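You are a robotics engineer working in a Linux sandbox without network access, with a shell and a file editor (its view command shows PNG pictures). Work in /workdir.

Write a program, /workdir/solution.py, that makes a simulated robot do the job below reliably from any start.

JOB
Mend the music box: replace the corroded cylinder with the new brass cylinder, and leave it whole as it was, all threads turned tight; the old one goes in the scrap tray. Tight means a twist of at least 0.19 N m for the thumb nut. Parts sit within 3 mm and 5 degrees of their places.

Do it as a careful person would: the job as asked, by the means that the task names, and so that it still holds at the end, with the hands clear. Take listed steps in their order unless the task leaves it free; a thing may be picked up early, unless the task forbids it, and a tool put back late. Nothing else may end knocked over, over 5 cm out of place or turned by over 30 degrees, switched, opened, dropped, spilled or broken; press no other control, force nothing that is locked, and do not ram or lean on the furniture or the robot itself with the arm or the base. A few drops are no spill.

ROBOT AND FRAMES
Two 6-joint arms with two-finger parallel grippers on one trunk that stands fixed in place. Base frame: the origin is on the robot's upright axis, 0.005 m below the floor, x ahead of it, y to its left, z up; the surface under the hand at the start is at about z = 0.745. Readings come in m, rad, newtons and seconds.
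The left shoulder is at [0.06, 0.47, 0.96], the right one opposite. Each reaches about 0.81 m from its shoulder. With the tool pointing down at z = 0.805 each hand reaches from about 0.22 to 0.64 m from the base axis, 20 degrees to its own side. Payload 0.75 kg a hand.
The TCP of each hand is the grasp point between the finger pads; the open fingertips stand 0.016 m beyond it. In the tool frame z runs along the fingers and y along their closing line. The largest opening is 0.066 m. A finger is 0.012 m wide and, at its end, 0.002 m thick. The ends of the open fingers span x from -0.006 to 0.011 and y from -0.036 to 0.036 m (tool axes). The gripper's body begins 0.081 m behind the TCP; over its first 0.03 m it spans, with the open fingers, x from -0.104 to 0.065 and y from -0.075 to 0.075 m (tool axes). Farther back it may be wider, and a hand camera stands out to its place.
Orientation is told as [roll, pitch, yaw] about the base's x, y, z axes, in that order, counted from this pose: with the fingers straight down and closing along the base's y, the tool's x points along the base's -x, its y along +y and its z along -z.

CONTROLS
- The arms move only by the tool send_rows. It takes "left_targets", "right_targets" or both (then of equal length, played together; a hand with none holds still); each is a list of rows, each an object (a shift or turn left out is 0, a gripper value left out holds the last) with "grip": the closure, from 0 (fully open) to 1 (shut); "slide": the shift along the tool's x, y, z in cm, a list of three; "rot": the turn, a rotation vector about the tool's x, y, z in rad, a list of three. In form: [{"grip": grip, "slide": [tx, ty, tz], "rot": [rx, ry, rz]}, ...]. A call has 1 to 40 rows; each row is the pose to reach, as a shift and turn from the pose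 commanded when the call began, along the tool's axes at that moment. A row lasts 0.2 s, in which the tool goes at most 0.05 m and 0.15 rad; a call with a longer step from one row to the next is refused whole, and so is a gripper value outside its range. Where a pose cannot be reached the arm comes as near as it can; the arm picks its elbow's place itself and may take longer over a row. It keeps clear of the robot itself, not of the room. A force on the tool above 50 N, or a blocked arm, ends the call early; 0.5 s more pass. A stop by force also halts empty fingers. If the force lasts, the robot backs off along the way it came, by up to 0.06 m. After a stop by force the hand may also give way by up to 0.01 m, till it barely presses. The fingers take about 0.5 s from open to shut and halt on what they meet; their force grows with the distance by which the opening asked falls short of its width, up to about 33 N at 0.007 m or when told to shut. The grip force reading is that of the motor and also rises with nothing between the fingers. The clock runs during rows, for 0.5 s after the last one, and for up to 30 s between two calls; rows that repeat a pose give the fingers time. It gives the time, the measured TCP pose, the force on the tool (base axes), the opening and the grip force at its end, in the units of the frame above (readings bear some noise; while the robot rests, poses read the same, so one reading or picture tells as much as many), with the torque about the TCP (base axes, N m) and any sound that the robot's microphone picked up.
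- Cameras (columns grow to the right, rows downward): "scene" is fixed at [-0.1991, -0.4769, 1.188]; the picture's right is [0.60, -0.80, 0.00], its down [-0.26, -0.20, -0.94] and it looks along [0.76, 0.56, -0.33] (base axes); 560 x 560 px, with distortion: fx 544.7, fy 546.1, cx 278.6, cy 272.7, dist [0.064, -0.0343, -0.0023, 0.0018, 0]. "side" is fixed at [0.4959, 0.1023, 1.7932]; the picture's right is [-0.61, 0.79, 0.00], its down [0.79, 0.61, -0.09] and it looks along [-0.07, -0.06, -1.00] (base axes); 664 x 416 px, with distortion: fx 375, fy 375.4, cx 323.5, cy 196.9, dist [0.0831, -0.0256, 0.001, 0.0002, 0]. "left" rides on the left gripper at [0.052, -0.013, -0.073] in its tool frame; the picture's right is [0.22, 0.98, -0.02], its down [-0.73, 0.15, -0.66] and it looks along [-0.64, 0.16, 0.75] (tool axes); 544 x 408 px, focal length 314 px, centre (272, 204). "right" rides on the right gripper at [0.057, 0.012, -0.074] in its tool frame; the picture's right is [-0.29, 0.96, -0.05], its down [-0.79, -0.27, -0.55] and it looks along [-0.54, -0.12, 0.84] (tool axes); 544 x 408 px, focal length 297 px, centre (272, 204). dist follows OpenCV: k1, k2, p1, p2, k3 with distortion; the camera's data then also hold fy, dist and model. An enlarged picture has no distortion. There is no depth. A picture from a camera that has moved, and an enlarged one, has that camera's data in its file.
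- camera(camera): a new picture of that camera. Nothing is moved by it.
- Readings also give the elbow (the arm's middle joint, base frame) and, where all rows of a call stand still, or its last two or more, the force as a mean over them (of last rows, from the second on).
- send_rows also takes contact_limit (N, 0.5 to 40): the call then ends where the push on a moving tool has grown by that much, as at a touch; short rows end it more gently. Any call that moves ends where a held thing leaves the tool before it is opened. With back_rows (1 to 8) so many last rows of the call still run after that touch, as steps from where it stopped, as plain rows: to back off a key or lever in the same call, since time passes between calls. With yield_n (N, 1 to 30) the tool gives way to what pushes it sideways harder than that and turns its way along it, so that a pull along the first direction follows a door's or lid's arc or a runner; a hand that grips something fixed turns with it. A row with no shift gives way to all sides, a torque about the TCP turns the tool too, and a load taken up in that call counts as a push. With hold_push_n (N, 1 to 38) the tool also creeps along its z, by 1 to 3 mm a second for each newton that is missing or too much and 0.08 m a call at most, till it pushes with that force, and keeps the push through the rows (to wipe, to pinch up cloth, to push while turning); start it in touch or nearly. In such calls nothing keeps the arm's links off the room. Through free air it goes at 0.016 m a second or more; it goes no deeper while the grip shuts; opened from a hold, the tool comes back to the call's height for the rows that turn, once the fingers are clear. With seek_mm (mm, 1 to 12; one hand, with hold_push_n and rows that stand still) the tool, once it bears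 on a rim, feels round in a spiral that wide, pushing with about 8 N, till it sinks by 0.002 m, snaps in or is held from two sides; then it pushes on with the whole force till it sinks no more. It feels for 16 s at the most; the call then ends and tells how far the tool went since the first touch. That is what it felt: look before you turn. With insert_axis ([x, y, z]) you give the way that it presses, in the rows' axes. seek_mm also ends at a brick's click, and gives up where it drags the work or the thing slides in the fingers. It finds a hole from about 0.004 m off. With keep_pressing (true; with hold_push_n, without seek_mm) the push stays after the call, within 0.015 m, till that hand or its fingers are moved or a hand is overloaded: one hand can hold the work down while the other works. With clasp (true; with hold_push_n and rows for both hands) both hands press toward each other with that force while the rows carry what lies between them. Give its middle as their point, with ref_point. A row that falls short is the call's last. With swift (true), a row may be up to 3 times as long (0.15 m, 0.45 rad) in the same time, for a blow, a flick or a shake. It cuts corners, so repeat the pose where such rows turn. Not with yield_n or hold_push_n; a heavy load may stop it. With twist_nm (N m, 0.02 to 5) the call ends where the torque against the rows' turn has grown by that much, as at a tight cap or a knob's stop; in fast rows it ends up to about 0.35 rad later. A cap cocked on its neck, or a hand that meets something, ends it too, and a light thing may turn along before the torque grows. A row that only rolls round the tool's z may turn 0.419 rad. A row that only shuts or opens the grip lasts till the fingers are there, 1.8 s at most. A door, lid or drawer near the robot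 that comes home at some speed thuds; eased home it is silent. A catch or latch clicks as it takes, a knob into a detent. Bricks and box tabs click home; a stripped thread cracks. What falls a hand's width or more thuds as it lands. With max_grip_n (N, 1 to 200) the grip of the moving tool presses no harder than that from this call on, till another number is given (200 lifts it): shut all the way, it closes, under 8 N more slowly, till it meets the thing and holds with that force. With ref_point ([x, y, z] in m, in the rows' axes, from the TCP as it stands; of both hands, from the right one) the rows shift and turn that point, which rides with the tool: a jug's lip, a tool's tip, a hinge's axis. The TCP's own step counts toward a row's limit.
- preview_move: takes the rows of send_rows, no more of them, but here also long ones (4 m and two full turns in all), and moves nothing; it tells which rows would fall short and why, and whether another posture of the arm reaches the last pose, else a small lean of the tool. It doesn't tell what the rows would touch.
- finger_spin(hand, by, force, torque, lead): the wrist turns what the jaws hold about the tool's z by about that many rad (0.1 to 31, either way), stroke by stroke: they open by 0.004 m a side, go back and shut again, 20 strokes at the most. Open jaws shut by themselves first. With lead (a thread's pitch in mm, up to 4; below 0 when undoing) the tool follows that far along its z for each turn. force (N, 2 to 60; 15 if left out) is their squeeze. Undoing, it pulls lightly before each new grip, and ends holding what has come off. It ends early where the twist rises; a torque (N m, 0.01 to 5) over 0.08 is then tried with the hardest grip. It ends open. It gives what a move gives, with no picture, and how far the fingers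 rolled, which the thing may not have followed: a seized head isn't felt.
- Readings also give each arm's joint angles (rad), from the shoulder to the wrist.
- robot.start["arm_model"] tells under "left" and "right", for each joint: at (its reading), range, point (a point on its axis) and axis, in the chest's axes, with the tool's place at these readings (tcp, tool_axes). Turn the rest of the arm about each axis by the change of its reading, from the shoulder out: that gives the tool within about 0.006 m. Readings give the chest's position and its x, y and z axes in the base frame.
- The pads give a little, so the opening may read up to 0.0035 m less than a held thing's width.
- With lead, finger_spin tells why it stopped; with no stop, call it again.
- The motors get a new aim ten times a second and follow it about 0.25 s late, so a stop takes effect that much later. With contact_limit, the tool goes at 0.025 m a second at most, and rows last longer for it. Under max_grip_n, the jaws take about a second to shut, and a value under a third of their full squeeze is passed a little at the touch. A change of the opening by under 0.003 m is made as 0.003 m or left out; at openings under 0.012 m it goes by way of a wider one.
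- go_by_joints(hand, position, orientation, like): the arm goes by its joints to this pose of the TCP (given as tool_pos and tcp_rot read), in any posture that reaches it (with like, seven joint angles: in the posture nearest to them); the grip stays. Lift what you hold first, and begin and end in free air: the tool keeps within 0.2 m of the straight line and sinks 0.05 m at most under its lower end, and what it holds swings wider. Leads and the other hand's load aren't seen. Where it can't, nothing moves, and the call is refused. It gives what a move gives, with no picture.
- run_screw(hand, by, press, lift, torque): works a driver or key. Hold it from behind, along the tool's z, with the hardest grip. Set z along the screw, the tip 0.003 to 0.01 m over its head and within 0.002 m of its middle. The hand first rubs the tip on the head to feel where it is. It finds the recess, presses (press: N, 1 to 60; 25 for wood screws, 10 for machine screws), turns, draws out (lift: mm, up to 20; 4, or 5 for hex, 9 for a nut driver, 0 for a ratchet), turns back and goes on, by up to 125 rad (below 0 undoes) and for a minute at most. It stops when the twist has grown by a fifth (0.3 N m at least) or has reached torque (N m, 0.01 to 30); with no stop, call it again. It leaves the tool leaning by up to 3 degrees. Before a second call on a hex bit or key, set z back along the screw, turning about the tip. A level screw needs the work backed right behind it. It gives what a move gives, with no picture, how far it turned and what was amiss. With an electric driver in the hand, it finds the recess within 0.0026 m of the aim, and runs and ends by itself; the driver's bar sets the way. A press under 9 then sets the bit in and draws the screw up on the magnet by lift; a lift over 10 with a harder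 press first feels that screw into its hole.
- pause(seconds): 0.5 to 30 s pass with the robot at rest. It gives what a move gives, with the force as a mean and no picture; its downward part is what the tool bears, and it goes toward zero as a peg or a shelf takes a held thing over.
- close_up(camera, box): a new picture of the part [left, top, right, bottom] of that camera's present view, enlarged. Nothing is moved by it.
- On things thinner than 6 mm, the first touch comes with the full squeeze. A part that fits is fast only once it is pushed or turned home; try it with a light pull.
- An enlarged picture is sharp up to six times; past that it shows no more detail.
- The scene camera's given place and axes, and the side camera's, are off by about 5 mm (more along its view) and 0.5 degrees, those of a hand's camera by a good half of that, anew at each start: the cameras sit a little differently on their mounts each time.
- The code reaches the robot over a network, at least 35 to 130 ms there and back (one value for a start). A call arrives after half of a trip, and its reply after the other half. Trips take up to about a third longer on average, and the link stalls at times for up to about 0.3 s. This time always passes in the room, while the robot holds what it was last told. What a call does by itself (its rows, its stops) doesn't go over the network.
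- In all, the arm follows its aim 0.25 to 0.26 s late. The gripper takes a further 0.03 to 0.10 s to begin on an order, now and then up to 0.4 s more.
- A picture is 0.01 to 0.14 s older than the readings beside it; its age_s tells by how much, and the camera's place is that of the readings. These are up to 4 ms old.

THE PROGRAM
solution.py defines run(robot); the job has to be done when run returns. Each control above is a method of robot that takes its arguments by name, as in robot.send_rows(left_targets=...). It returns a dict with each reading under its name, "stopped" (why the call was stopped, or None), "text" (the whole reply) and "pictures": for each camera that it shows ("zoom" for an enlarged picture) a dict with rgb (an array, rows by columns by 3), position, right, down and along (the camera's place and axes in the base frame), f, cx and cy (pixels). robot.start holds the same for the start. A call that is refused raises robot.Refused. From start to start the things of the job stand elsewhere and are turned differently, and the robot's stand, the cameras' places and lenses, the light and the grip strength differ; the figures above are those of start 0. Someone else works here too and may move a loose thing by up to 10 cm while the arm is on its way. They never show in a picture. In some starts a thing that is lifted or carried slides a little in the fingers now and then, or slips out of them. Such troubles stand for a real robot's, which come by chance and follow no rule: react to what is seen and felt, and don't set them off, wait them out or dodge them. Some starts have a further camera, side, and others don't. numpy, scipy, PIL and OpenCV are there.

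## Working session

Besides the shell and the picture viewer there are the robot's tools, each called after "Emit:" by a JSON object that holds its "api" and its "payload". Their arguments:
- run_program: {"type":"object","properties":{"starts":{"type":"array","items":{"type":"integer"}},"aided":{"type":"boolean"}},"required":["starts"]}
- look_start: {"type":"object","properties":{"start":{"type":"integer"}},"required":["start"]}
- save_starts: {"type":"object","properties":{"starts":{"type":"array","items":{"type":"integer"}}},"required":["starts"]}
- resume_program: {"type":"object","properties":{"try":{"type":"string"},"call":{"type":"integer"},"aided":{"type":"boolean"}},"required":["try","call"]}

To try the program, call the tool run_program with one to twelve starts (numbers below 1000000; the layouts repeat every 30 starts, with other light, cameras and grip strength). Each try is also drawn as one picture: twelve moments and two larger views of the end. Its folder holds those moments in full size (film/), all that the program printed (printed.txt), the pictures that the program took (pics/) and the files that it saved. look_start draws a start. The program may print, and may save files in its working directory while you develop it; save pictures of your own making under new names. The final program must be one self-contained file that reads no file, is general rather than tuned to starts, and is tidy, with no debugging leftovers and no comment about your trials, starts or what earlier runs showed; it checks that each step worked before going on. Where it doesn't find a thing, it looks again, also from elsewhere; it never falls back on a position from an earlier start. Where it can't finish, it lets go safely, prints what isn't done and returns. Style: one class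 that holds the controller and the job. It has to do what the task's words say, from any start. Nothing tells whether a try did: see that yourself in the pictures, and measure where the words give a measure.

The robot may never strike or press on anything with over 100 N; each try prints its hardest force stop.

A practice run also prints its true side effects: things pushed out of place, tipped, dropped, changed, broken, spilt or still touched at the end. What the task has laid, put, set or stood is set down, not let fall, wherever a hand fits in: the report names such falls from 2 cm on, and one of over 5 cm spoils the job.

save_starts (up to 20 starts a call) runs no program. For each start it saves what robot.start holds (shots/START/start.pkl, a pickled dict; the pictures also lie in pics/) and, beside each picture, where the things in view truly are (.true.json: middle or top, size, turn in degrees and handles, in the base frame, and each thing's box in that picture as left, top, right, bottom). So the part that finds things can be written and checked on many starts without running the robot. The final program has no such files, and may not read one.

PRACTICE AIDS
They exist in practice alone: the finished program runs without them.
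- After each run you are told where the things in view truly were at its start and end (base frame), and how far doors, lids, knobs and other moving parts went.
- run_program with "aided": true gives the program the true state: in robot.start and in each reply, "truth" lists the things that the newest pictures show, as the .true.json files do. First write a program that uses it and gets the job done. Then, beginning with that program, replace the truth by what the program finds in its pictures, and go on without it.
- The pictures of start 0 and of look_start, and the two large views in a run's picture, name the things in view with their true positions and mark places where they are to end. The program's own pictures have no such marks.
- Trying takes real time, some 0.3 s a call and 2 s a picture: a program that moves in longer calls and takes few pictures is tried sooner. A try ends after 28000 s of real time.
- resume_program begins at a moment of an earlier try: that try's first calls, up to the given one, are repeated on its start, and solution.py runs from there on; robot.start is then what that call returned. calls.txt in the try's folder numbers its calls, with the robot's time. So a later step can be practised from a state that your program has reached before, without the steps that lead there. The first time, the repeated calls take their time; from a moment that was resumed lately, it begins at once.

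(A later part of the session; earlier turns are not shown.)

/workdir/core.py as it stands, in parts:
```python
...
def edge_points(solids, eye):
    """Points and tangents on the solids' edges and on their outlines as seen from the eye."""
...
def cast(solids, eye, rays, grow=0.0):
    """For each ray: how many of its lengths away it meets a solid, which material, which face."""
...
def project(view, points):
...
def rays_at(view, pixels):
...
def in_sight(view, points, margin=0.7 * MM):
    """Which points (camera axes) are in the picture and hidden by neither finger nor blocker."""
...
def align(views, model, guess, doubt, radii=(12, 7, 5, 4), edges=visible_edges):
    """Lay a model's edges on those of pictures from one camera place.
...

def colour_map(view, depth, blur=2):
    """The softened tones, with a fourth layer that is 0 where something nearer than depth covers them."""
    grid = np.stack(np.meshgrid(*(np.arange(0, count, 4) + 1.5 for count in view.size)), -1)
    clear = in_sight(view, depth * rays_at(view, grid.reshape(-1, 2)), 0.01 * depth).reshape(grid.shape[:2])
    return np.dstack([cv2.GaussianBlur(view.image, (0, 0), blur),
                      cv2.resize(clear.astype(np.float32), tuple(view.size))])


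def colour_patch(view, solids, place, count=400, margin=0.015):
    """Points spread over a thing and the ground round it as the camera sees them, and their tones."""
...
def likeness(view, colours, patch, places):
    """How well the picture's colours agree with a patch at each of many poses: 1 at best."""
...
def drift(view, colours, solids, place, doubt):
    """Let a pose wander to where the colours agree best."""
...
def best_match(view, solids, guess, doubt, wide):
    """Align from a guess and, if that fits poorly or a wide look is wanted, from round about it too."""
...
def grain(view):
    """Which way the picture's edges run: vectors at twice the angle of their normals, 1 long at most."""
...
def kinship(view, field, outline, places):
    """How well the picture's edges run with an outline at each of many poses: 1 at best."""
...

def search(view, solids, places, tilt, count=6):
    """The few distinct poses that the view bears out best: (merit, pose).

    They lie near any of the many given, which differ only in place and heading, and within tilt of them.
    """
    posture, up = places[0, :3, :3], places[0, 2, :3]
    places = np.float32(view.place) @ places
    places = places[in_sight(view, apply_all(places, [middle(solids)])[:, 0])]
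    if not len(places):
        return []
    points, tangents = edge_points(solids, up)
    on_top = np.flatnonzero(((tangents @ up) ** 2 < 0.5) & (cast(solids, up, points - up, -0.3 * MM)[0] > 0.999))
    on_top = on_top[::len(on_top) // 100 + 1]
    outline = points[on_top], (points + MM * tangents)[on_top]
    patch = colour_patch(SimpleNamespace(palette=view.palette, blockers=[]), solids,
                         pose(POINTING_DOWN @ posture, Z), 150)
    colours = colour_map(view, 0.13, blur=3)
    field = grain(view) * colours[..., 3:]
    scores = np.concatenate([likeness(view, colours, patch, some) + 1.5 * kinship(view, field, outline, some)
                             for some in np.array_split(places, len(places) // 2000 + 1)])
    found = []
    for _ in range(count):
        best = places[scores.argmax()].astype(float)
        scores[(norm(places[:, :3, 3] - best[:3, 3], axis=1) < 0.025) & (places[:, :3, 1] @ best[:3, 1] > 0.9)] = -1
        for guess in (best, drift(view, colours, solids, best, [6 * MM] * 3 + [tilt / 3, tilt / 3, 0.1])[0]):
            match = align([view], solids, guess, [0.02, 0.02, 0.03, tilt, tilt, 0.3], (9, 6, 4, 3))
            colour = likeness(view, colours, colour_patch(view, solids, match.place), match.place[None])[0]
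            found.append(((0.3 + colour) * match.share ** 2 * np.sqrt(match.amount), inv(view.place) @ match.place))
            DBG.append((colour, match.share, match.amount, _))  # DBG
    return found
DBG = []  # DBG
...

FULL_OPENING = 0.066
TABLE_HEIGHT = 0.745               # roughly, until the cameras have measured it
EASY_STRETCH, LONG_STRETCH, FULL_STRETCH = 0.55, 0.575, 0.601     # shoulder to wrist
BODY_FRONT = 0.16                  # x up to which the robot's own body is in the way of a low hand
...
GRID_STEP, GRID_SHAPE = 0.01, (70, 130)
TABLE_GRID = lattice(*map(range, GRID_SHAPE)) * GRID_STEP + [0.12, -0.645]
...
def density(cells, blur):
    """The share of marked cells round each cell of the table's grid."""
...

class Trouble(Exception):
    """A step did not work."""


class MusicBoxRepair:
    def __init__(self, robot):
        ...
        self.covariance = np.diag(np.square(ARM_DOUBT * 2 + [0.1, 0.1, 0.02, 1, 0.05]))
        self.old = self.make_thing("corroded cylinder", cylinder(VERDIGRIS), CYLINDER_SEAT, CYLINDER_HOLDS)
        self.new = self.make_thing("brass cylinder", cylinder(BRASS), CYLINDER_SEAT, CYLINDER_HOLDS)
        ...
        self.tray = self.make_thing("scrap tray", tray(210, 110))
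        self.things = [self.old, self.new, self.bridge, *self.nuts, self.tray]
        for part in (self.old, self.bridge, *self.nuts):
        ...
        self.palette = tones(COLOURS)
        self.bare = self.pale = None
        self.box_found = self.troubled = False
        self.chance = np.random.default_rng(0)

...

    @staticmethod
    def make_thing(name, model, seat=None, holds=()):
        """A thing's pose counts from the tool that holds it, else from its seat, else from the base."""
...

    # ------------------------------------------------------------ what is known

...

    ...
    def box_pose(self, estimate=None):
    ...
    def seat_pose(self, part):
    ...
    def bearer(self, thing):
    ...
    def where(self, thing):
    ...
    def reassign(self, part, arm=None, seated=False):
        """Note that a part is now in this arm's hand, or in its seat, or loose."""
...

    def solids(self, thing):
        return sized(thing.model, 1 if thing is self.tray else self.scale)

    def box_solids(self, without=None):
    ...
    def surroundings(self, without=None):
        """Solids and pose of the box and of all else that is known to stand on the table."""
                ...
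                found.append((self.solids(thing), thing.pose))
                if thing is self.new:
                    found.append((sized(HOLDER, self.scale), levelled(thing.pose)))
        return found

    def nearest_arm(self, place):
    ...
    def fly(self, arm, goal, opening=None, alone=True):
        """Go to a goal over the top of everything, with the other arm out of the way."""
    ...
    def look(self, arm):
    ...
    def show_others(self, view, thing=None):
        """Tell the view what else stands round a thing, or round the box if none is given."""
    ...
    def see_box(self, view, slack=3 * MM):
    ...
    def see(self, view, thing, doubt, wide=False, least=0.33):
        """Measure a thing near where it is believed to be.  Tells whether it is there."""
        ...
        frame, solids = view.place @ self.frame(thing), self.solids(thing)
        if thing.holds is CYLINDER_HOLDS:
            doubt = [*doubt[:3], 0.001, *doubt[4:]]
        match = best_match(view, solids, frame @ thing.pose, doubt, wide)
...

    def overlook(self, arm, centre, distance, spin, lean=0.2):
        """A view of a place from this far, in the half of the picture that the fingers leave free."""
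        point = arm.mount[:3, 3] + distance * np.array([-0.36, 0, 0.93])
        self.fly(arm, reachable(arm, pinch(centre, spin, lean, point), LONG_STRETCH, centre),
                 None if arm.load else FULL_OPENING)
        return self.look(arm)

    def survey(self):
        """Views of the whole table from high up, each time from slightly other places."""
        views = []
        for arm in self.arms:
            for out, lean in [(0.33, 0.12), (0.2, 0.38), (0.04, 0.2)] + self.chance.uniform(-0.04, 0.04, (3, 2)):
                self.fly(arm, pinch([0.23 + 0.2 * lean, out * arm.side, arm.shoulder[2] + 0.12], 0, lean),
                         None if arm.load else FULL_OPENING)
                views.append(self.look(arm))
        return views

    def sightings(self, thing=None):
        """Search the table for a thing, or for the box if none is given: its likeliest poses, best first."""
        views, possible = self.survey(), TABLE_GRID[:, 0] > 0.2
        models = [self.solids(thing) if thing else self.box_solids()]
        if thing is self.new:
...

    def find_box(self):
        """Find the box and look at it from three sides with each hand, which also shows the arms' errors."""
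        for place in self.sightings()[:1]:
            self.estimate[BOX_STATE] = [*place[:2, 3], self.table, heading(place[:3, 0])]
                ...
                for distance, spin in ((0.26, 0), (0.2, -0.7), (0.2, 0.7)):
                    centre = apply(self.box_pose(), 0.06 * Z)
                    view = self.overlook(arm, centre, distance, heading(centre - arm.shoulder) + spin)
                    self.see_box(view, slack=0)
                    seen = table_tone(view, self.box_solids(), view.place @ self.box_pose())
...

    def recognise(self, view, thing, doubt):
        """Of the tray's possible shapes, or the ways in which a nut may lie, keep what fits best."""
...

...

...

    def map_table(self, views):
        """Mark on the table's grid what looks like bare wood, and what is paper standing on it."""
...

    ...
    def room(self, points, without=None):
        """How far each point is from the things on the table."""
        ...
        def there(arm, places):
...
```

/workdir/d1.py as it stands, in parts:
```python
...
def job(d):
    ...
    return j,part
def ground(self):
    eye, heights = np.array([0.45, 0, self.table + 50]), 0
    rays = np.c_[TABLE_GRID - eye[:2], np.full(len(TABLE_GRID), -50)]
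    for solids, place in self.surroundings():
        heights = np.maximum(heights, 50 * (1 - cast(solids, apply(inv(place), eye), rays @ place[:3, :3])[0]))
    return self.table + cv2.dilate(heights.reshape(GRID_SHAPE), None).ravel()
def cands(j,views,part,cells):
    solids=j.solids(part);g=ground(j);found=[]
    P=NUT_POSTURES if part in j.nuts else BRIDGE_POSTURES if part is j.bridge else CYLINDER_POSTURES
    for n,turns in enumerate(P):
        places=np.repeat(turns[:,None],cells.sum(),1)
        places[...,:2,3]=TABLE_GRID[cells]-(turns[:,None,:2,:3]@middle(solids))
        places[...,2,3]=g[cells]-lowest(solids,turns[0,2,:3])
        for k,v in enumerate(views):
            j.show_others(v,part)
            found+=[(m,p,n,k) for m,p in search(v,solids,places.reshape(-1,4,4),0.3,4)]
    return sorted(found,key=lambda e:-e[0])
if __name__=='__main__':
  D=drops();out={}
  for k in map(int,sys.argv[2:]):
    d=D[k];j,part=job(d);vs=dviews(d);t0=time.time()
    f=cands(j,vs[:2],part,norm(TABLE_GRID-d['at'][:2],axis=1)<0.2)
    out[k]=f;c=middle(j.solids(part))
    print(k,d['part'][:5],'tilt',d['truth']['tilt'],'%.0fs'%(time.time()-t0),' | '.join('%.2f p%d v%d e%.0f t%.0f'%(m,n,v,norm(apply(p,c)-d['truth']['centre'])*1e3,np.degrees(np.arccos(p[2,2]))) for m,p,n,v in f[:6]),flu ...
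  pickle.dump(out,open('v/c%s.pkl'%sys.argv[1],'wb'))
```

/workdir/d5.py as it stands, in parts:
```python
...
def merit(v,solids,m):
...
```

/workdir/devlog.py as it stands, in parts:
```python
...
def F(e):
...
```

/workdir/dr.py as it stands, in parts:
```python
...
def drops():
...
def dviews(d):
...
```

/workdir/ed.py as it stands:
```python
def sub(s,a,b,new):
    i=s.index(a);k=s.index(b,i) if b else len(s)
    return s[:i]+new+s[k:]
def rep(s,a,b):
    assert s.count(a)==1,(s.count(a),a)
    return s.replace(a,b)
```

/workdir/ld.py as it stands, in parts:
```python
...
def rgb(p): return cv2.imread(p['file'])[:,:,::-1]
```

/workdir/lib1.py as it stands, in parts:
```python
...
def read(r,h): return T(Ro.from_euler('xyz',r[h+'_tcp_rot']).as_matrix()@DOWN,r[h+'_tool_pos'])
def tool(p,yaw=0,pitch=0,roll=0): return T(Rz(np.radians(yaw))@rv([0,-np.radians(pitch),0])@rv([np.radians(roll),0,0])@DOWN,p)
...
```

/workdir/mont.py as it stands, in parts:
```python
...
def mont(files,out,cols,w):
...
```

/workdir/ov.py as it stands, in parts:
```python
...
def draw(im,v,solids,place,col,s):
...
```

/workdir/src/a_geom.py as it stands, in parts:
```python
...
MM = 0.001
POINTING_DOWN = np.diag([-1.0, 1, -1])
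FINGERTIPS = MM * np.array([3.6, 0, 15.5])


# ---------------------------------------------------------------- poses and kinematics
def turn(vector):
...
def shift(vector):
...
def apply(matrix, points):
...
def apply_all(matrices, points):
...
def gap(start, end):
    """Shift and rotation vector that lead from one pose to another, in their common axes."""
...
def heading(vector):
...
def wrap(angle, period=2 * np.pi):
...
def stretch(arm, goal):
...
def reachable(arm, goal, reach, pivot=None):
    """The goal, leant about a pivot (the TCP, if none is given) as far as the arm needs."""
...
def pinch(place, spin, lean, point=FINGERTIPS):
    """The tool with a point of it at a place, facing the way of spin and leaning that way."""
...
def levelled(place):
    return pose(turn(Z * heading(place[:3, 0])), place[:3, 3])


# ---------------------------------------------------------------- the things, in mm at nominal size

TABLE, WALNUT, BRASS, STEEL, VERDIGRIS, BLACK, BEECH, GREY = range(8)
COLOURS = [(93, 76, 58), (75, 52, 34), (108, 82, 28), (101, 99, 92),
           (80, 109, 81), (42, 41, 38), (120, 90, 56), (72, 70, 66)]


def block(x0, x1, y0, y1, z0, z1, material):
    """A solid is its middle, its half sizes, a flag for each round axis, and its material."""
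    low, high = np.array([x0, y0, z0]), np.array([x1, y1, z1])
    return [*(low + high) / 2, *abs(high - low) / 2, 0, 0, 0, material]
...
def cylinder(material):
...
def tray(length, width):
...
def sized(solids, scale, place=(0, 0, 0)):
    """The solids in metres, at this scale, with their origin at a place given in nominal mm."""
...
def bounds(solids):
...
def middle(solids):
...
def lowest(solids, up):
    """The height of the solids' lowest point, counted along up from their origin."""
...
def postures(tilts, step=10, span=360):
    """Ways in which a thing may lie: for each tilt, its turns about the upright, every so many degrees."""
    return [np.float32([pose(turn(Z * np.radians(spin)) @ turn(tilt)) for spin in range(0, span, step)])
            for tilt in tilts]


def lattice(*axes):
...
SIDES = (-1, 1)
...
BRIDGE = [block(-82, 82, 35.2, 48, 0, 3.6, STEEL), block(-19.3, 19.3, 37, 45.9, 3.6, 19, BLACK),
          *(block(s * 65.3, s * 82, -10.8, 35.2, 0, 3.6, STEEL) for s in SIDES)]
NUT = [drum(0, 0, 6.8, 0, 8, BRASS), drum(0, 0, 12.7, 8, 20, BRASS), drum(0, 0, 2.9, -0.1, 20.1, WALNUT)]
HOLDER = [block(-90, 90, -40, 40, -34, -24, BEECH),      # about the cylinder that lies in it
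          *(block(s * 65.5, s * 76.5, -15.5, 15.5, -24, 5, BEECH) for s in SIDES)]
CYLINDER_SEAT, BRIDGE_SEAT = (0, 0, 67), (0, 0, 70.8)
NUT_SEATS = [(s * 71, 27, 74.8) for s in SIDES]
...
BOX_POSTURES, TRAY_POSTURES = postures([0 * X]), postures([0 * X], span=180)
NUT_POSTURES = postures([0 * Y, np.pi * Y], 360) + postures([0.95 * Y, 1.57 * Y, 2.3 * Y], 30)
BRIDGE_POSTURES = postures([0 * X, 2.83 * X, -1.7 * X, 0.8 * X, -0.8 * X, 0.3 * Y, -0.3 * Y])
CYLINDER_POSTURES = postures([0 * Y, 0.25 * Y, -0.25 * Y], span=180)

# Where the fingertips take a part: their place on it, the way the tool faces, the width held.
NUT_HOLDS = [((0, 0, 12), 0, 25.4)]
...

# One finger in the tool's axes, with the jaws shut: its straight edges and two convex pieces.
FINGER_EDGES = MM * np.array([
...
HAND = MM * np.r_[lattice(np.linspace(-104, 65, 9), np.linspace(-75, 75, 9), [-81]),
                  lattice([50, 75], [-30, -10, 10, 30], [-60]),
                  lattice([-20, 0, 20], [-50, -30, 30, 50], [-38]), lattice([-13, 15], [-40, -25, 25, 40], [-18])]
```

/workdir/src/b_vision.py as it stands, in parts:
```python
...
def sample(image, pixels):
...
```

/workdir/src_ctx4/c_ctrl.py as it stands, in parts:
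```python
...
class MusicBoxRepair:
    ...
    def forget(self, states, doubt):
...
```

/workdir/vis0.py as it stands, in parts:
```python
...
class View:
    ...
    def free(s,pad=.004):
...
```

```bash
cd /workdir && export OMP_NUM_THREADS=1 OPENBLAS_NUM_THREADS=1 && python3 - <<'E'
from ed import *
# ---------------- geometry
s=open('src/a_geom.py').read()
s=rep(s,"for spin in range(0, span, step)])","for spin in range(-span, 0, step)])")
s=rep(s,'''    return pose(turn(Z * heading(place[:3, 0])), place[:3, 3])
''','''    return pose(turn(Z * heading(place[:3, 0])), place[:3, 3])


def rolled_level(place):
    """The pose turned about its own x until its y is level."""
    return place @ pose(turn(-X * np.arctan2(place[2, 1], place[2, 2])))


def righting(tool):
    """The least tilt in which a part can be laid on the table, with the tool so placed in its axes."""
    axis = np.cross(Z, tool[:3, 2])
    return axis / (norm(axis) + 1e-12) * max(0, np.arctan2(norm(axis), -tool[2, 2]) - MOST_LEAN)
''')
s=rep(s,"FINGERTIPS = MM * np.array([3.6, 0, 15.5])\n","FINGERTIPS = MM * np.array([3.6, 0, 15.5])\nMOST_LEAN = 0.7                    # of the tool, for the hand to clear the table\n")
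s=sub(s,"# Where the fingertips take a part","# One finger in the tool",'''# Where the fingers take a part: the place, the way the tool faces, the width held, how much worse than the best.
NUT_HOLDS = [((0, 0, 14), 0, 25.4, 0), ((0, 0, 11), 0, 25.4, 1.5)]
BRIDGE_HOLDS = [(place, (quarter + half) * np.pi / 2, width, cost) for half in (0, 2)
                for place, quarter, width, cost in (((0, 41.5, 11), 0, 8.9, 0), ((0, 41.5, 11), 1, 38.6, 1),
                                                    ((-73.6, 24, 1.8), 1, 16.7, 25), ((73.6, 24, 1.8), 1, 16.7, 25))]
CYLINDER_HOLDS = [((along, 0, -2), spin, 30, 1 + abs(along) / 20) for along in (0, -19, 19) for spin in (0, np.pi)]
# The leans of the tool at which its camera sees a held part and its seat best.
NUT_LEANS, BRIDGE_LEANS, CYLINDER_LEANS = (0.2, 0.7), (-0.5, 0), (-0.3, 0.6)

''')
s+='''# Points on the end of one finger, from its pad as it grips out to its back as it stands open.
FINGER_END = MM * np.r_[lattice([-1.4, 8.6], [0, 5, 10], [15.5]), lattice([-5, 11], [0, 8, 15], [5]),
                        lattice([-9, 13], [0, 10, 20], [-6])]
'''
open('src/a_geom.py','w').write(s)

# ---------------- vision
s=open('src/b_vision.py').read()
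s=sub(s,'def search(',None,'''def merit(view, colours, solids, match):
    """How much edges and colours together speak for a match: over 1 where a thing is in plain sight."""
    colour = likeness(view, colours, colour_patch(view, solids, match.place), match.place[None])[0]
    return max(0, 0.3 + colour) * match.share ** 2 * np.sqrt(match.amount)


def without_known(view, colours):
    """The colour map with the view's blockers painted over in the table's tone, and the grain without their edges."""
    grid, fresh = coarse_grid(view), colours[..., 3].copy()
    known = np.zeros((*grid.shape[:2], 4), np.float32)
    for solids, place in view.blockers:
        eye = inv(place)[:3, 3]
        material = cast(solids, eye, rays_at(view, grid.reshape(-1, 2)) @ place[:3, :3])[1].reshape(grid.shape[:2])
        known[material != TABLE, :3] = (view.palette - view.palette[TABLE])[material[material != TABLE]]
        points = apply(place, edge_points(solids, eye)[0])
        for pixel in project(view, points[in_sight(view, points, -0.3 * MM)]):
            cv2.circle(fresh, np.int32(pixel).tolist(), 5, 0, -1)
    known = cv2.GaussianBlur(cv2.resize(known, tuple(view.size)), (0, 0), 3)
    return colours - known, grain(view) * fresh[..., None]


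def likeliest(view, colours, field, solids, places):
    """Of many poses that differ only in place and heading, a few distinct ones that suit the view best."""
    posture, up = places[0, :3, :3], places[0, 2, :3]
    places = np.float32(view.place) @ places
    places = places[in_sight(view, apply_all(places, [middle(solids)])[:, 0])]
    if not len(places):
        return
    points, tangents = edge_points(solids, up)
    on_top = np.flatnonzero(((tangents @ up) ** 2 < 0.5) & (cast(solids, up, points - up, -0.3 * MM)[0] > 0.999))
    on_top = on_top[::len(on_top) // 100 + 1]
    outline = points[on_top], (points + MM * tangents)[on_top]
    patch = colour_patch(SimpleNamespace(palette=view.palette, blockers=[]), solids,
                         pose(POINTING_DOWN @ posture, Z), 150)
    colour, edges = np.hstack([(likeness(view, colours, patch, some), kinship(view, field, outline, some))
                               for some in np.array_split(places, len(places) // 2000 + 1)])
    for weight in (1.5, 0, 1.5, 0, 1.5, 0.5, 1.5, 0):
        best = places[(colour + weight * edges).argmax()].astype(float)
        colour[(norm(places[:, :3, 3] - best[:3, 3], axis=1) < 0.025) & (places[:, :3, 1] @ best[:3, 1] > 0.9)] = -9
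        yield best


def search(view, trials, tilt):
    """Merits and poses of the best matches near trial poses, given as (solids, poses), tilted by up to tilt."""
    colours, found = colour_map(view, 0.13, blur=3), []
    novel, field = without_known(view, colours)
    for solids, places in trials:
        for place in likeliest(view, novel, field, solids, places):
            for guess in (place, drift(view, colours, solids, place, [6 * MM] * 3 + [tilt / 3, tilt / 3, 0.1])[0]):
                match = align([view], solids, guess, [0.02, 0.02, 0.03, tilt, tilt, 0.3], (9, 6, 4, 3))
                found.append((merit(view, colours, solids, match), inv(view.place) @ match.place))
    return found


def cross_check(views, solids, places):
    """Of these poses, the one that two views bear out best and agree on: merit, pose."""
    colours, found = [colour_map(view, 0.13, blur=3) for view in views], [(0, None)]
    axis = 0 if solids[0, 8] else 2
    for place in places:
        matches = []
        for view in 2 * views:
            matches.append(best_match(view, solids, view.place @ place, [5 * MM] * 3 + [0.15] * 3, False))
            before, place = place, inv(view.place) @ matches[-1].place
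        discord = (norm(apply(place - before, middle(solids))) / 0.008) ** 2 + (norm((place - before)[:, axis]) / 0.3) ** 2
        first, second = (merit(*each, solids, match) for *each, match in zip(views, colours, matches[2:]))
        found.append((np.sqrt(first * second) / (1 + discord), place))
    return max(found, key=lambda each: each[0])
''')
s=rep(s,'''def colour_map(view, depth, blur=2):
    """The softened tones, with a fourth layer that is 0 where something nearer than depth covers them."""
    grid = np.stack(np.meshgrid(*(np.arange(0, count, 4) + 1.5 for count in view.size)), -1)
''','''def coarse_grid(view):
    return np.stack(np.meshgrid(*(np.arange(0, count, 4) + 1.5 for count in view.size)), -1)


def colour_map(view, depth, blur=2):
    """The softened tones, with a fourth layer that is 0 where something nearer than depth covers them."""
    grid = coarse_grid(view)
''')
open('src/b_vision.py','w').write(s)

# ---------------- controller
s=open('src/c_ctrl.py').read()
s=rep(s,'''class Trouble(Exception):
    """A step did not work."""
''','''def inset(cells):
    """How far each cell of the table's grid lies inside the marked ones."""
    return distance_transform_edt(np.pad(cells.reshape(GRID_SHAPE), 1), GRID_STEP)[1:-1, 1:-1]


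def under(points, field):
    """The values of a field on the table's grid under these points."""
    cells = np.moveaxis(points[..., :2] - TABLE_GRID[0], -1, 0) / GRID_STEP
    return map_coordinates(np.float32(field).reshape(GRID_SHAPE), cells, order=1)
''')
s=rep(s,'''FULL_OPENING = 0.066
''','''Trouble = RuntimeError             # raised where a step doesn't work
FULL_OPENING = 0.066
''')
s=sub(s,'''        self.old = self.make_thing("corr''','''        self.things = [''','''        self.old, self.new = (
            self.make_thing(name, cylinder(material), CYLINDER_POSTURES, CYLINDER_SEAT, CYLINDER_HOLDS, CYLINDER_LEANS)
            for name, material in (("corroded cylinder", VERDIGRIS), ("brass cylinder", BRASS)))
        self.bridge = self.make_thing("bridge", BRIDGE, BRIDGE_POSTURES, BRIDGE_SEAT, BRIDGE_HOLDS, BRIDGE_LEANS)
        self.nuts = [self.make_thing(f"{which} thumb nut", NUT, NUT_POSTURES, seat, NUT_HOLDS, NUT_LEANS)
                     for which, seat in zip(("left", "right"), NUT_SEATS)]
        self.tray = self.make_thing("scrap tray", tray(210, 110), TRAY_POSTURES)
        self.cylinders = [self.old, self.new]
''')
s=rep(s,"        self.bare = self.pale = None\n","        self.holder = None\n        self.bare = self.pale = np.zeros(len(TABLE_GRID), bool)\n")
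s=sub(s,"    def make_thing(","    # ------------------------------------------------------------ what is known",'''    def make_thing(name, model, ways, seat=None, holds=(), leans=()):
        """A thing's pose counts from the tool that holds it, else from its seat, else from the base."""
        return SimpleNamespace(name=name, model=model, postures=ways, seat=seat, holds=holds, leans=leans,
                               pose=None, lost_at=None, seated=False, tight=False)

''')
s=rep(s,'''    def solids(self, thing):
''','''    def forget(self, thing):
        """Note that a thing has to be found anew, starting from where it last was."""
        for arm in self.arms:
            arm.load = None if arm.load is thing else arm.load
        thing.pose, thing.seated = None, False

    def misfit(self, part):
        """How far the ends of a part are from their places in its seat; sideways counts most."""
        ends = np.outer((0, 0.02), Z) if part in self.nuts else np.outer(SIDES, 0.07 * X)
        if part is self.bridge:
            ends = np.r_[ends, [0.04 * Y]]
        offsets = apply(inv(self.seat_pose(part)) @ self.where(part), ends) - ends
        return norm(offsets * [1, 1, 0.7], axis=1).max()

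    def solids(self, thing):
''')
s=rep(s,'''where it last was."""
        for arm in self.arms:''','''where it last was."""
        thing.lost_at = self.where(thing)
        for arm in self.arms:''')
s=rep(s,'''                if thing is self.new:
                    found.append((sized(HOLDER, self.scale), levelled(thing.pose)))
''','''        if self.holder is not None and (without is not self.new or self.bearer(self.new)):
            found.append((sized(HOLDER, self.scale), self.holder))
''')
s=rep(s,"        if thing.holds is CYLINDER_HOLDS:\n            doubt","        if thing in self.cylinders:\n            doubt")
s=sub(s,"    def overlook(","    def survey(",'''    def overlook(self, arm, centre, distance, spin, lean=0.2):
        """A view of a place from this far, in the half of the picture that the fingers leave free.

        spin counts from the way out from the shoulder.  It and the lean give way to the body and the leaflet.
        """
        def hindrance(goal):
            hand = apply(goal, HAND)
            return max(0, BODY_FRONT - hand[:, 0].min()) + max(0, 0.24 - stretch(arm, goal)) + self.on_paper(hand)

        point, spin = arm.mount[:3, 3] + distance * np.array([-0.36, 0, 0.93]), spin + heading(centre - arm.shoulder)
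        goals = [reachable(arm, pinch(centre, spin + aside, lean + more, point), LONG_STRETCH, centre)
                 for aside in (0, -0.3, 0.3, -0.6, 0.6) for more in (0, 0.3, -0.25)]
        self.fly(arm, min(goals, key=hindrance), None if arm.load else FULL_OPENING)
        return self.look(arm)

    def look_round(self, centre, distance):
        """Views of a place from two sides."""
        arm, aside = self.nearest_arm(shift(centre)), self.chance.uniform(-0.2, 0.2)
        return [self.overlook(arm, centre, distance, aside + 0.8 * side, 0.1) for side in SIDES]

''')
s=sub(s,"    def sightings(","    def find_box(",'''    def ground(self):
        """The height of what a falling part would come to lie on, at each cell of the table's grid."""
        eye, heights = np.array([0.45, 0, self.table + 50]), 0
        rays = np.c_[TABLE_GRID, np.full(len(TABLE_GRID), self.table)] - eye
        for solids, place in self.surroundings():
            heights = np.maximum(heights, 50 - 50 * cast(solids, apply(inv(place), eye), rays @ place[:3, :3])[0])
        return self.table + cv2.dilate(heights.reshape(GRID_SHAPE), None).ravel()

    def sightings(self, views, cells, thing=None):
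        """Search cells of the table's grid for a thing, or for the box if none is given: poses, likeliest first."""
        fallen = thing not in (None, self.tray) and thing.lost_at is not None
        solids, ways = (self.solids(thing), thing.postures) if thing else (self.box_solids(), BOX_POSTURES)
        shapes = [(solids, turns) for turns in (ways if fallen else ways[:1])]
        if thing is self.new:
            shapes.append((np.r_[solids, sized(HOLDER, self.scale)], ways[0]))
        if thing in (None, self.tray):
            cells = cells & (lattice(*map(range, GRID_SHAPE)) % 2 == 0).all(1)
        trials, found, ground = [], [], self.ground()[cells] if fallen else self.table
        for solids, turns in shapes * bool(cells.any()):
            places = np.repeat(turns[:, None], cells.sum(), 1)
            places[..., :2, 3] = TABLE_GRID[cells] - turns[:, None, :2, :3] @ middle(solids)
            places[..., 2, 3] = ground - lowest(solids, turns[0, 2, :3])
            trials.append((solids, places.reshape(-1, 4, 4)))
        for view in views:
            self.show_others(view, thing)
            found += search(view, trials, 0.3 if fallen else 0.03)
        found.sort(key=lambda each: -each[0])
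        print('   sightings', ' '.join('%.2f%s' % (m, (p[:3, 3] / MM).round()) for m, p in found[:4]))  # DBG
        return [place for worth, place in found if worth > 0.25]

''')
s=rep(s,"for place in self.sightings()[:1]:","for place in self.sightings(self.survey(), TABLE_GRID[:, 0] > 0.2)[:1]:")
s=rep(s,'''                    centre = apply(self.box_pose(), 0.06 * Z)
                    view = self.overlook(arm, centre, distance, heading(centre - arm.shoulder) + spin)
''','''                    view = self.overlook(arm, apply(self.box_pose(), 0.06 * Z), distance, spin)
''')
s=sub(s,"    def recognise(","    def map_table(",'''    def size_tray(self, view, doubt):
        """Of the shapes that the tray may have, keep what fits best."""
        self.show_others(view, self.tray)
        self.tray.model = max((tray(210, width) for width in range(98, 128, 6)), key=lambda model: best_match(
            view, sized(model, 1), view.place @ self.tray.pose, doubt, True).share)

    def inspect(self, thing, arm):
        """Look at a thing from above, with its length across the picture.  Tells whether it is there."""
        place, (low, high) = self.where(thing), bounds(self.solids(thing))
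        arm, centre = arm or self.nearest_arm(place), apply(place, (low + high) / 2)
        spin = self.chance.uniform(-0.2, 0.2)
        if thing not in self.nuts:
            spin += wrap(heading(place[:3, 0]) + np.pi / 2 - heading(centre - arm.shoulder), np.pi)
        view = self.overlook(arm, centre, max(0.16, 1.15 * (high - low)[0]), spin, 0)
        if thing.seated:
            self.see_box(view)
            return self.see(view, thing, [3 * MM] * 3 + [0.03] * 3, wide=True)
        doubt = [0.012, 0.012, 0.008, 0.015, 0.015, 0.08]
        if thing is self.tray:
            self.size_tray(view, doubt)
        if not self.see(view, thing, doubt, wide=True, least=0.4):
            return False
        if thing is self.tray:
            eye = inv(view.place)[:3, 3]
            thing.pose = levelled(thing.pose)
            thing.pose[:3, 3] = eye + (thing.pose[:3, 3] - eye) * (self.table - eye[2]) / (thing.pose[2, 3] - eye[2])
        elif self.misfit(thing) < 6 * MM:
            self.reassign(thing, seated=True)
        elif thing is self.new and (self.holder is None or abs(thing.pose[2, 3] - self.table - 0.034) < 5 * MM):
            self.holder = levelled(thing.pose)
        return True

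    def make_out(self, part, centre):
        """Look from two sides at where a fallen part seems to be.  Gives its pose if it is there."""
        views, solids = self.look_round(centre, 0.17 if part in self.nuts else 0.22), self.solids(part)
        places = self.sightings(views, norm(TABLE_GRID - centre[:2], axis=1) < 0.03, part)
        worth, place = cross_check(views, solids, distinct(solids, places, 0.01, 0.3)[:12])
        print('!  make out', part.name[:5], '%.2f' % worth, place is not None and F(gap(np.eye(4), place)))  # DBG
        if worth < 0.8:
            return None
        if part in self.cylinders:
            return rolled_level(place @ pose(turn(Z * np.pi * (place[:3, 0] @ part.lost_at[:3, 0] < 0))))
        return place

    def hunt(self, thing):
        """Poses in which a thing may be: round where it was, on the whole table, along the table's near edge."""
        def best(views, cells):
            return distinct(self.solids(thing), self.sightings(views, cells, thing), 0.03)[:3]

        if thing.lost_at is not None:
            centre = np.r_[thing.lost_at[:2, 3], self.table + 0.03]
            near = norm(TABLE_GRID - centre[:2], axis=1) < 0.2
            yield from best(self.look_round(centre, 0.28), near & (density(self.pale, 0.02) < 0.8))
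        views = self.survey()
        self.map_table(views)
        paper = density(self.pale, 0.04) > (0.2 if thing.lost_at is None else 0.65)
        yield from best(views, (density(self.bare, 0.08) > 0.2) & (TABLE_GRID[:, 0] > 0.2) & ~paper)
        views = [self.overlook(arm, np.array([0.26, out * arm.side, self.table]), 0.32, -spin * arm.side, 0)
                 for arm in self.arms for out, spin in ((0.1, 0.6), (0.33, 1.1))]
        yield from best(views, TABLE_GRID[:, 0] < 0.4)

    def locate(self, thing, arm=None):
        """Measure where a thing is.  If it isn't where it was, search for it."""
        if self.bearer(thing) or thing.pose is not None and self.inspect(thing, arm):
            return
        if thing.pose is not None:
            self.forget(thing)
        print('!  search' if thing.lost_at is not None else '   search', thing.name, '@', len(self.robot.log))  # DBG
        for place in self.hunt(thing):
            if thing is self.tray or thing.lost_at is None:
                thing.pose = levelled(place)
            else:
                thing.pose = self.make_out(thing, apply(place, middle(self.solids(thing))))
            if thing.pose is not None and self.inspect(thing, arm):
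                return
            thing.pose = None
        raise Trouble(f"the {thing.name} isn't to be found")

''')
open('src/c_ctrl.py','w').write(s)
s=open('src/b_vision.py').read()
s=rep(s,'''def cross_check(''','''def difference(solids, one, other):
    """How far two poses of a thing lie apart: at its middle, and in the way of its main axis."""
    return norm(apply(one - other, middle(solids))), norm((one - other)[:, 0 if solids[0, 8] else 2])


def distinct(solids, places, distance, angle=np.inf):
    """The poses without those that are like an earlier one."""
    kept = []
    for place in places:
        if all(np.greater(difference(solids, place, other), (distance, angle)).any() for other in kept):
            kept.append(place)
    return kept


def cross_check(''')
s=rep(s,"    axis = 0 if solids[0, 8] else 2\n","")
s=sub(s,"        discord = (norm(","        first, second","        discord = norm(np.divide(difference(solids, place, before), (0.008, 0.3))) ** 2\n")
open('src/b_vision.py','w').write(s)
E
./mk.sh devlog.py; cat > d7.py <<'E'
from d1 import *
import core,io,contextlib
D=drops()
for k in map(int,sys.argv[1:]):
    d=D[k];j,part=job(d);vs=dviews(d);b=d['T']['music box']
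    for n in j.nuts:n.model=NUT
    solids=j.solids(part);c=middle(solids);ax=0 if part in j.cylinders else 2
    off=j.estimate[24:27]-[*b['centre'][:2],b['foot_top_z'][0]];T=np.array(d['truth']['centre'])+off
    for n in j.nuts:
        if n is not part and not n.seated: n.pose=shift(off)@n.pose
    if part is not j.new: j.holder=levelled(j.new.pose)
    part.lost_at=shift(d['at']);t0=time.time();core.dump_map=lambda *a:None
    with contextlib.redirect_stdout(io.StringIO()):
        j.map_table(vs[2:])
        P=distinct(solids,j.sightings(vs[:2],(norm(TABLE_GRID-d['at'][:2],axis=1)<0.2)&(density(j.pale,0.02)<0.8),part),0.03)[:3]
        txt=''
        for p in P:
            cc=apply(p,c);w,q=cross_check(vs[:2],solids,distinct(solids,j.sightings(vs[:2],norm(TABLE_GRID-cc[:2],axis=1)<0.03,part),0.01,0.3)[:12])
            txt+=' e%.0f>%.2f e%.0f t%.0f |'%(norm(cc-T)*1e3,w,norm(apply(q,c)-T)*1e3,np.degrees(np.arccos(q[2,ax]))) if q is not None else ' - |'
            if part not in j.nuts: break
        if not P or min(norm(apply(p,c)-T) for p in P)>0.025:
            P=distinct(solids,j.sightings(vs[2:],(density(j.bare, 0.08) > 0.2) & (TABLE_GRID[:, 0] > 0.2)&(density(j.pale,0.04)<0.65),part),0.03)[:5]
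            txt+=' survey '+' '.join('e%.0f'%(norm(apply(p,c)-T)*1e3) for p in P)
    print(k,d['part'][:3],d['truth']['tilt'],'%.0fs'%(time.time()-t0),txt,flush=True)
E
timeout 570 python3 d7.py 1 15 25 46 6 20 0 10 26 > v/a.txt 2>&1 & timeout 570 python3 d7.py 21 16 5 30 41 36 47 32 34 29 43 > v/b.txt 2>&1; wait; cat v/a.txt v/b.txt
```

```text
1 rig 90 71s  e15>0.69 e8 t70 | e26>1.34 e1 t92 | - |
15 lef 126 95s  e64>0.58 e64 t91 | e52>0.37 e50 t51 | e21>1.02 e5 t100 |
25 lef 152 77s  e59>0.43 e75 t74 | e3>1.31 e6 t19 | e142>0.06 e142 t47 |
46 rig 0 85s  e5>1.70 e2 t3 | e177>0.61 e144 t30 | e143>0.71 e142 t18 |
6 rig 180 89s  e8>0.14 e11 t144 | e246>0.86 e251 t55 | e122>0.64 e113 t117 |
20 lef 90 88s  e12>0.82 e6 t85 | e223>0.44 e224 t132 | e263>0.28 e224 t176 |
21 rig 180 79s  e22>0.02 e29 t134 | e258>0.34 e248 t55 | e52>0.02 e29 t134 |
16 rig 180 65s  e8>2.34 e9 t2 | e244>0.48 e212 t78 | - |
5 lef 0 93s  e4>1.63 e3 t1 | e74>0.54 e83 t84 | e109>0.63 e109 t91 |
30 lef 0 60s  e3>1.82 e2 t3 | e121>0.25 e110 t178 |
41 rig 90 82s  e5>1.74 e3 t91 | e66>0.73 e74 t173 | e111>0.50 e77 t90 |
36 rig 0 90s  e7>2.70 e3 t3 | e72>0.72 e69 t58 | e155>0.51 e172 t127 |
```

```bash
cd /workdir && export OMP_NUM_THREADS=1 OPENBLAS_NUM_THREADS=1 && python3 - <<'E'
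from ed import *
s=open('d7.py').read()
s=rep(s,"            txt+=' e%.0f>","""            if part in j.nuts and q is not None:
                txt+=' (%.2f)'%w
                for _ in range(2):
                    head=solids[1,:3];w,q=cross_check(vs[:2],solids,[q]+[shift(apply(q,head))@t@shift(-head) for t in np.concatenate(part.postures)]);txt+=' (%.2f)'%w
                txt+=' room %.0f'%(j.room(apply(q,[c]))[0]*1e3)
            txt+=' e%.0f>""")
open('d7.py','w').write(s)
E
timeout 570 python3 d7.py 1 15 25 6 > v/a.txt 2>&1 & timeout 570 python3 d7.py 16 46 41 36 > v/b.txt 2>&1; wait; cat v/a.txt v/b.txt
```

```text
1 rig 90 284s  (0.69) (0.77) (1.37) room 13 e15>1.37 e1 t92 | (1.34) (1.39) (1.39) room 13 e26>1.39 e2 t92 | - |
16 rig 180 199s  (2.34) (2.37) (2.35) room 138 e8>2.35 e9 t1 | (0.48) (0.46) (0.36) room 6 e244>0.36 e210 t78 | - |
46 rig 0 264s  (1.70) (1.70) (1.70) room 2 e5>1.70 e2 t3 | (0.61) (1.01) (1.05) room 0 e177>1.05 e144 t53 | (0.71) (0.85) (0.92) room 0 e143>0.92 e144 t52 |
```

```bash
cd /workdir && export OMP_NUM_THREADS=1 OPENBLAS_NUM_THREADS=1 && cat > d8.py <<'E'
from d1 import *
from ov import draw
D=drops();ims=[]
for k in map(int,sys.argv[1:]):
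    d=D[k];j,part=job(d);part.model=NUT;vs=dviews(d)[:2];solids=j.solids(part);c=middle(solids);b=d['T']['music box']
    T=np.array(d['truth']['centre'])+j.estimate[24:27]-[*b['centre'][:2],b['foot_top_z'][0]]
    for v in vs:
        j.show_others(v,part);col=colour_map(v,0.13,3)
        for tilt in (np.pi,0):
            p=pose(turn(Y*tilt),T-0.004*Z*(1 if d['truth']['tilt']>90 else -1))@shift(-solids[1,:3]);m=SimpleNamespace(place=v.place@p)
            for _ in range(2): m=align([v],solids,m.place,[0.005]*3+[0.15]*3);print(k,tilt,'%.2f q%.2f n%d'%(merit(v,col,solids,m),m.share,m.amount))
            im=cv2.resize(v.rgb[:,:,::-1],None,fx=7,fy=7,interpolation=cv2.INTER_CUBIC);draw(im,v,solids,m.place,(255,255,0),7)
            ims.append(cv2.getRectSubPix(im,(400,400),tuple(map(float,project(v,apply(v.place,T))*7))))
mont(ims,'v/a.png',4,300)
E
python3 d8.py 16 5
```

```text
16 3.141592653589793 2.17 q0.65 n24
16 3.141592653589793 2.25 q0.65 n24
16 0 2.11 q0.65 n22
16 0 2.11 q0.65 n22
16 3.141592653589793 2.41 q0.65 n29
16 3.141592653589793 2.40 q0.65 n29
16 0 2.71 q0.71 n27
16 0 2.80 q0.72 n27
5 3.141592653589793 1.44 q0.54 n31
5 3.141592653589793 1.46 q0.54 n31
5 0 1.73 q0.61 n27
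5 0 1.65 q0.60 n26
5 3.141592653589793 1.44 q0.54 n31
5 3.141592653589793 1.46 q0.55 n31
5 0 1.61 q0.60 n26
5 0 1.67 q0.61 n26
```

View /workdir/v/a.png

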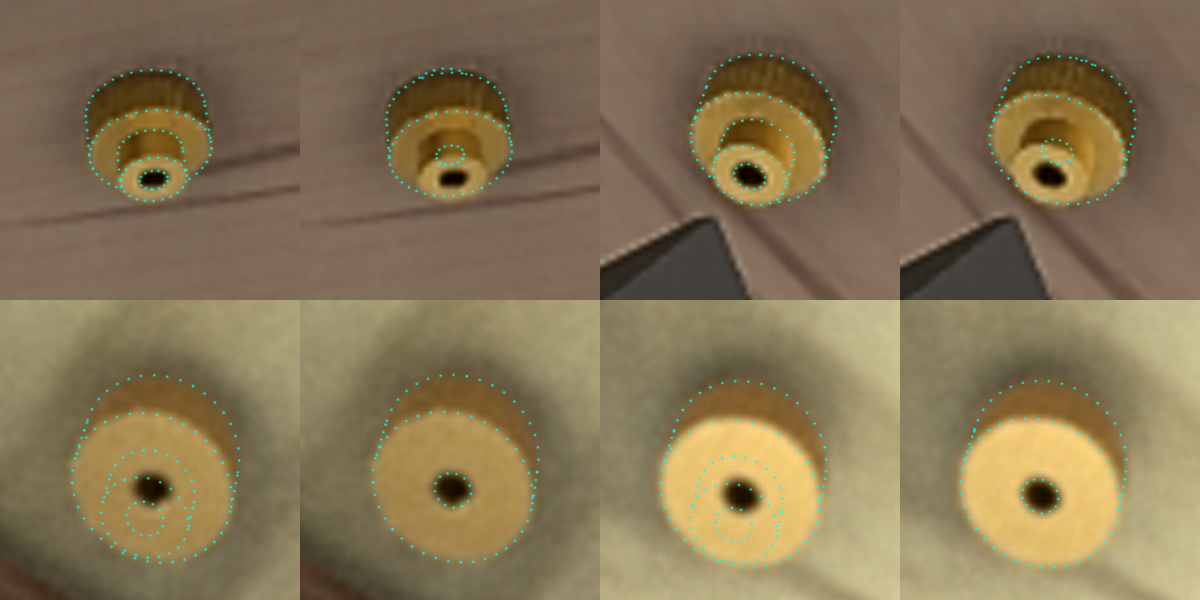

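```bash
cd /workdir && export OMP_NUM_THREADS=1 OPENBLAS_NUM_THREADS=1 && python3 - <<'E'
from ed import *
s=open('src/b_vision.py').read()
s=sub(s,'def cross_check(',None,'''def bore_shows(view, solids, place):
    """How well a nut's dark bore bears out its pose: 1 if it is turned away, more if it shows, less if not."""
    eye = inv(place)[:3, 3]
    rim = 4.8 * MM * np.array([0 * X, X, Y, -X, -Y]) + Z * bounds(solids)[int(eye[2] > 0)][2]
    bore, *round_it = sample(view.image, project(view, apply(place, rim))[None])[0, :, 0]
    return 0.5 + np.clip(np.median(round_it) - bore, 0, 0.6) if abs(eye[2]) > 0.4 * norm(eye) else 1


def cross_check(views, solids, places, bored):
    """Of these poses, the one that two views bear out best and agree on: merit, pose."""
    colours, found = [colour_map(view, 0.13, blur=3) for view in views], [(0, np.eye(4))]
    for place in places:
        matches = []
        for view in 2 * views:
            matches.append(align([view], solids, view.place @ place, [5 * MM] * 3 + [0.15] * 3))
            before, place = place, inv(view.place) @ matches[-1].place
        merits = [merit(view, its_colours, solids, match) * (bore_shows(view, solids, match.place) if bored else 1)
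                  for view, its_colours, match in zip(views, colours, matches[2:])]
        discord = norm(np.divide(difference(solids, place, before), (0.008, 0.3))) ** 2
        found.append((np.sqrt(np.prod(merits)) / (1 + discord), place))
    return max(found, key=lambda each: each[0])
''')
open('src/b_vision.py','w').write(s)
s=open('src/c_ctrl.py').read()
s=sub(s,"    def make_out(","    def hunt(",'''    def make_out(self, part, centre):
        """Look from two sides at where a fallen part seems to be.  Gives its pose if it is there."""
        solids, is_nut = self.solids(part), part in self.nuts
        views = self.look_round(centre, 0.18 if is_nut else 0.23)
        places = self.sightings(views, norm(TABLE_GRID - centre[:2], axis=1) < 0.03, part)
        worth, place = cross_check(views, solids, distinct(solids, places, 0.01, 0.3)[:20], is_nut)
        for _ in range(2 * is_nut):
            head = solids[1, :3]
            places = shift(apply(place, head)) @ np.concatenate(part.postures) @ shift(-head)
            worth, place = cross_check(views, solids, [place, *places], is_nut)
        print('!  make out', part.name[:5], '%.2f' % worth, F(gap(np.eye(4), place)))  # DBG
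        if worth < 0.95 or is_nut and self.room(apply(place, [middle(solids)]) + 9 * MM * Z)[0] < 2 * MM:
            return None
        if part in self.cylinders:
            return rolled_level(place @ pose(turn(Z * np.pi * (place[:3, 0] @ part.lost_at[:3, 0] < 0))))
        return place

''')
open('src/c_ctrl.py','w').write(s)
s=open('d7.py').read()
s=sub(s,"            cc=apply(p,c);","            if part not in j.nuts: break","""            cc=apply(p,c);j.look_round=lambda *a:vs[:2];core.F=lambda e:'';buf=io.StringIO()
            with contextlib.redirect_stdout(buf): q=j.make_out(part,cc)
            txt+=' e%.0f>%s'%(norm(cc-T)*1e3,buf.getvalue().split()[-1])+(' e%.0f t%.0f |'%(norm(apply(q,c)-T)*1e3,np.degrees(np.arccos(q[2,ax]))) if q is not None else ' - |')
            if q is not None and k not in (46,6): break
""")
open('d7.py','w').write(s)
E
./mk.sh devlog.py
timeout 570 python3 d7.py 1 15 25 6 20 0 26 10 > v/a.txt 2>&1 & timeout 570 python3 d7.py 16 46 47 32 34 29 43 > v/b.txt 2>&1; wait; cat v/a.txt v/b.txt
```

```text
1 rig 90 32s  e15>1.47 e2 t92 |
15 lef 126 50s  e64>0.44 - | e52>1.24 e5 t126 |
25 lef 152 50s  e59>0.42 - | e3>1.19 e6 t26 |
6 rig 180 70s  e8>0.08 - | e246>0.66 - | e122>0.56 - |
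20 lef 90 33s  e12>1.31 e4 t89 |
0 lef 0 33s  e2>1.65 e2 t4 |
26 rig 90 35s  e4>1.65 e2 t91 |
10 lef 180 50s  e4>0.00 - | e263>0.68 - | e86>0.00 - |
16 rig 180 34s  e8>2.48 e3 t179 |
46 rig 0 71s  e5>1.87 e2 t3 | e177>0.66 - | e143>0.66 - |
47 bri 97 302s  e36>1.36 e18 t83 | survey e663 e713 e6 e66 e732
32 bri 0 53s  e6>4.40 e6 t0 |
34 bra 0 29s  e11>1.25 e10 t93 |
29 bra 45 27s  e1>1.31 e8 t91 |
```

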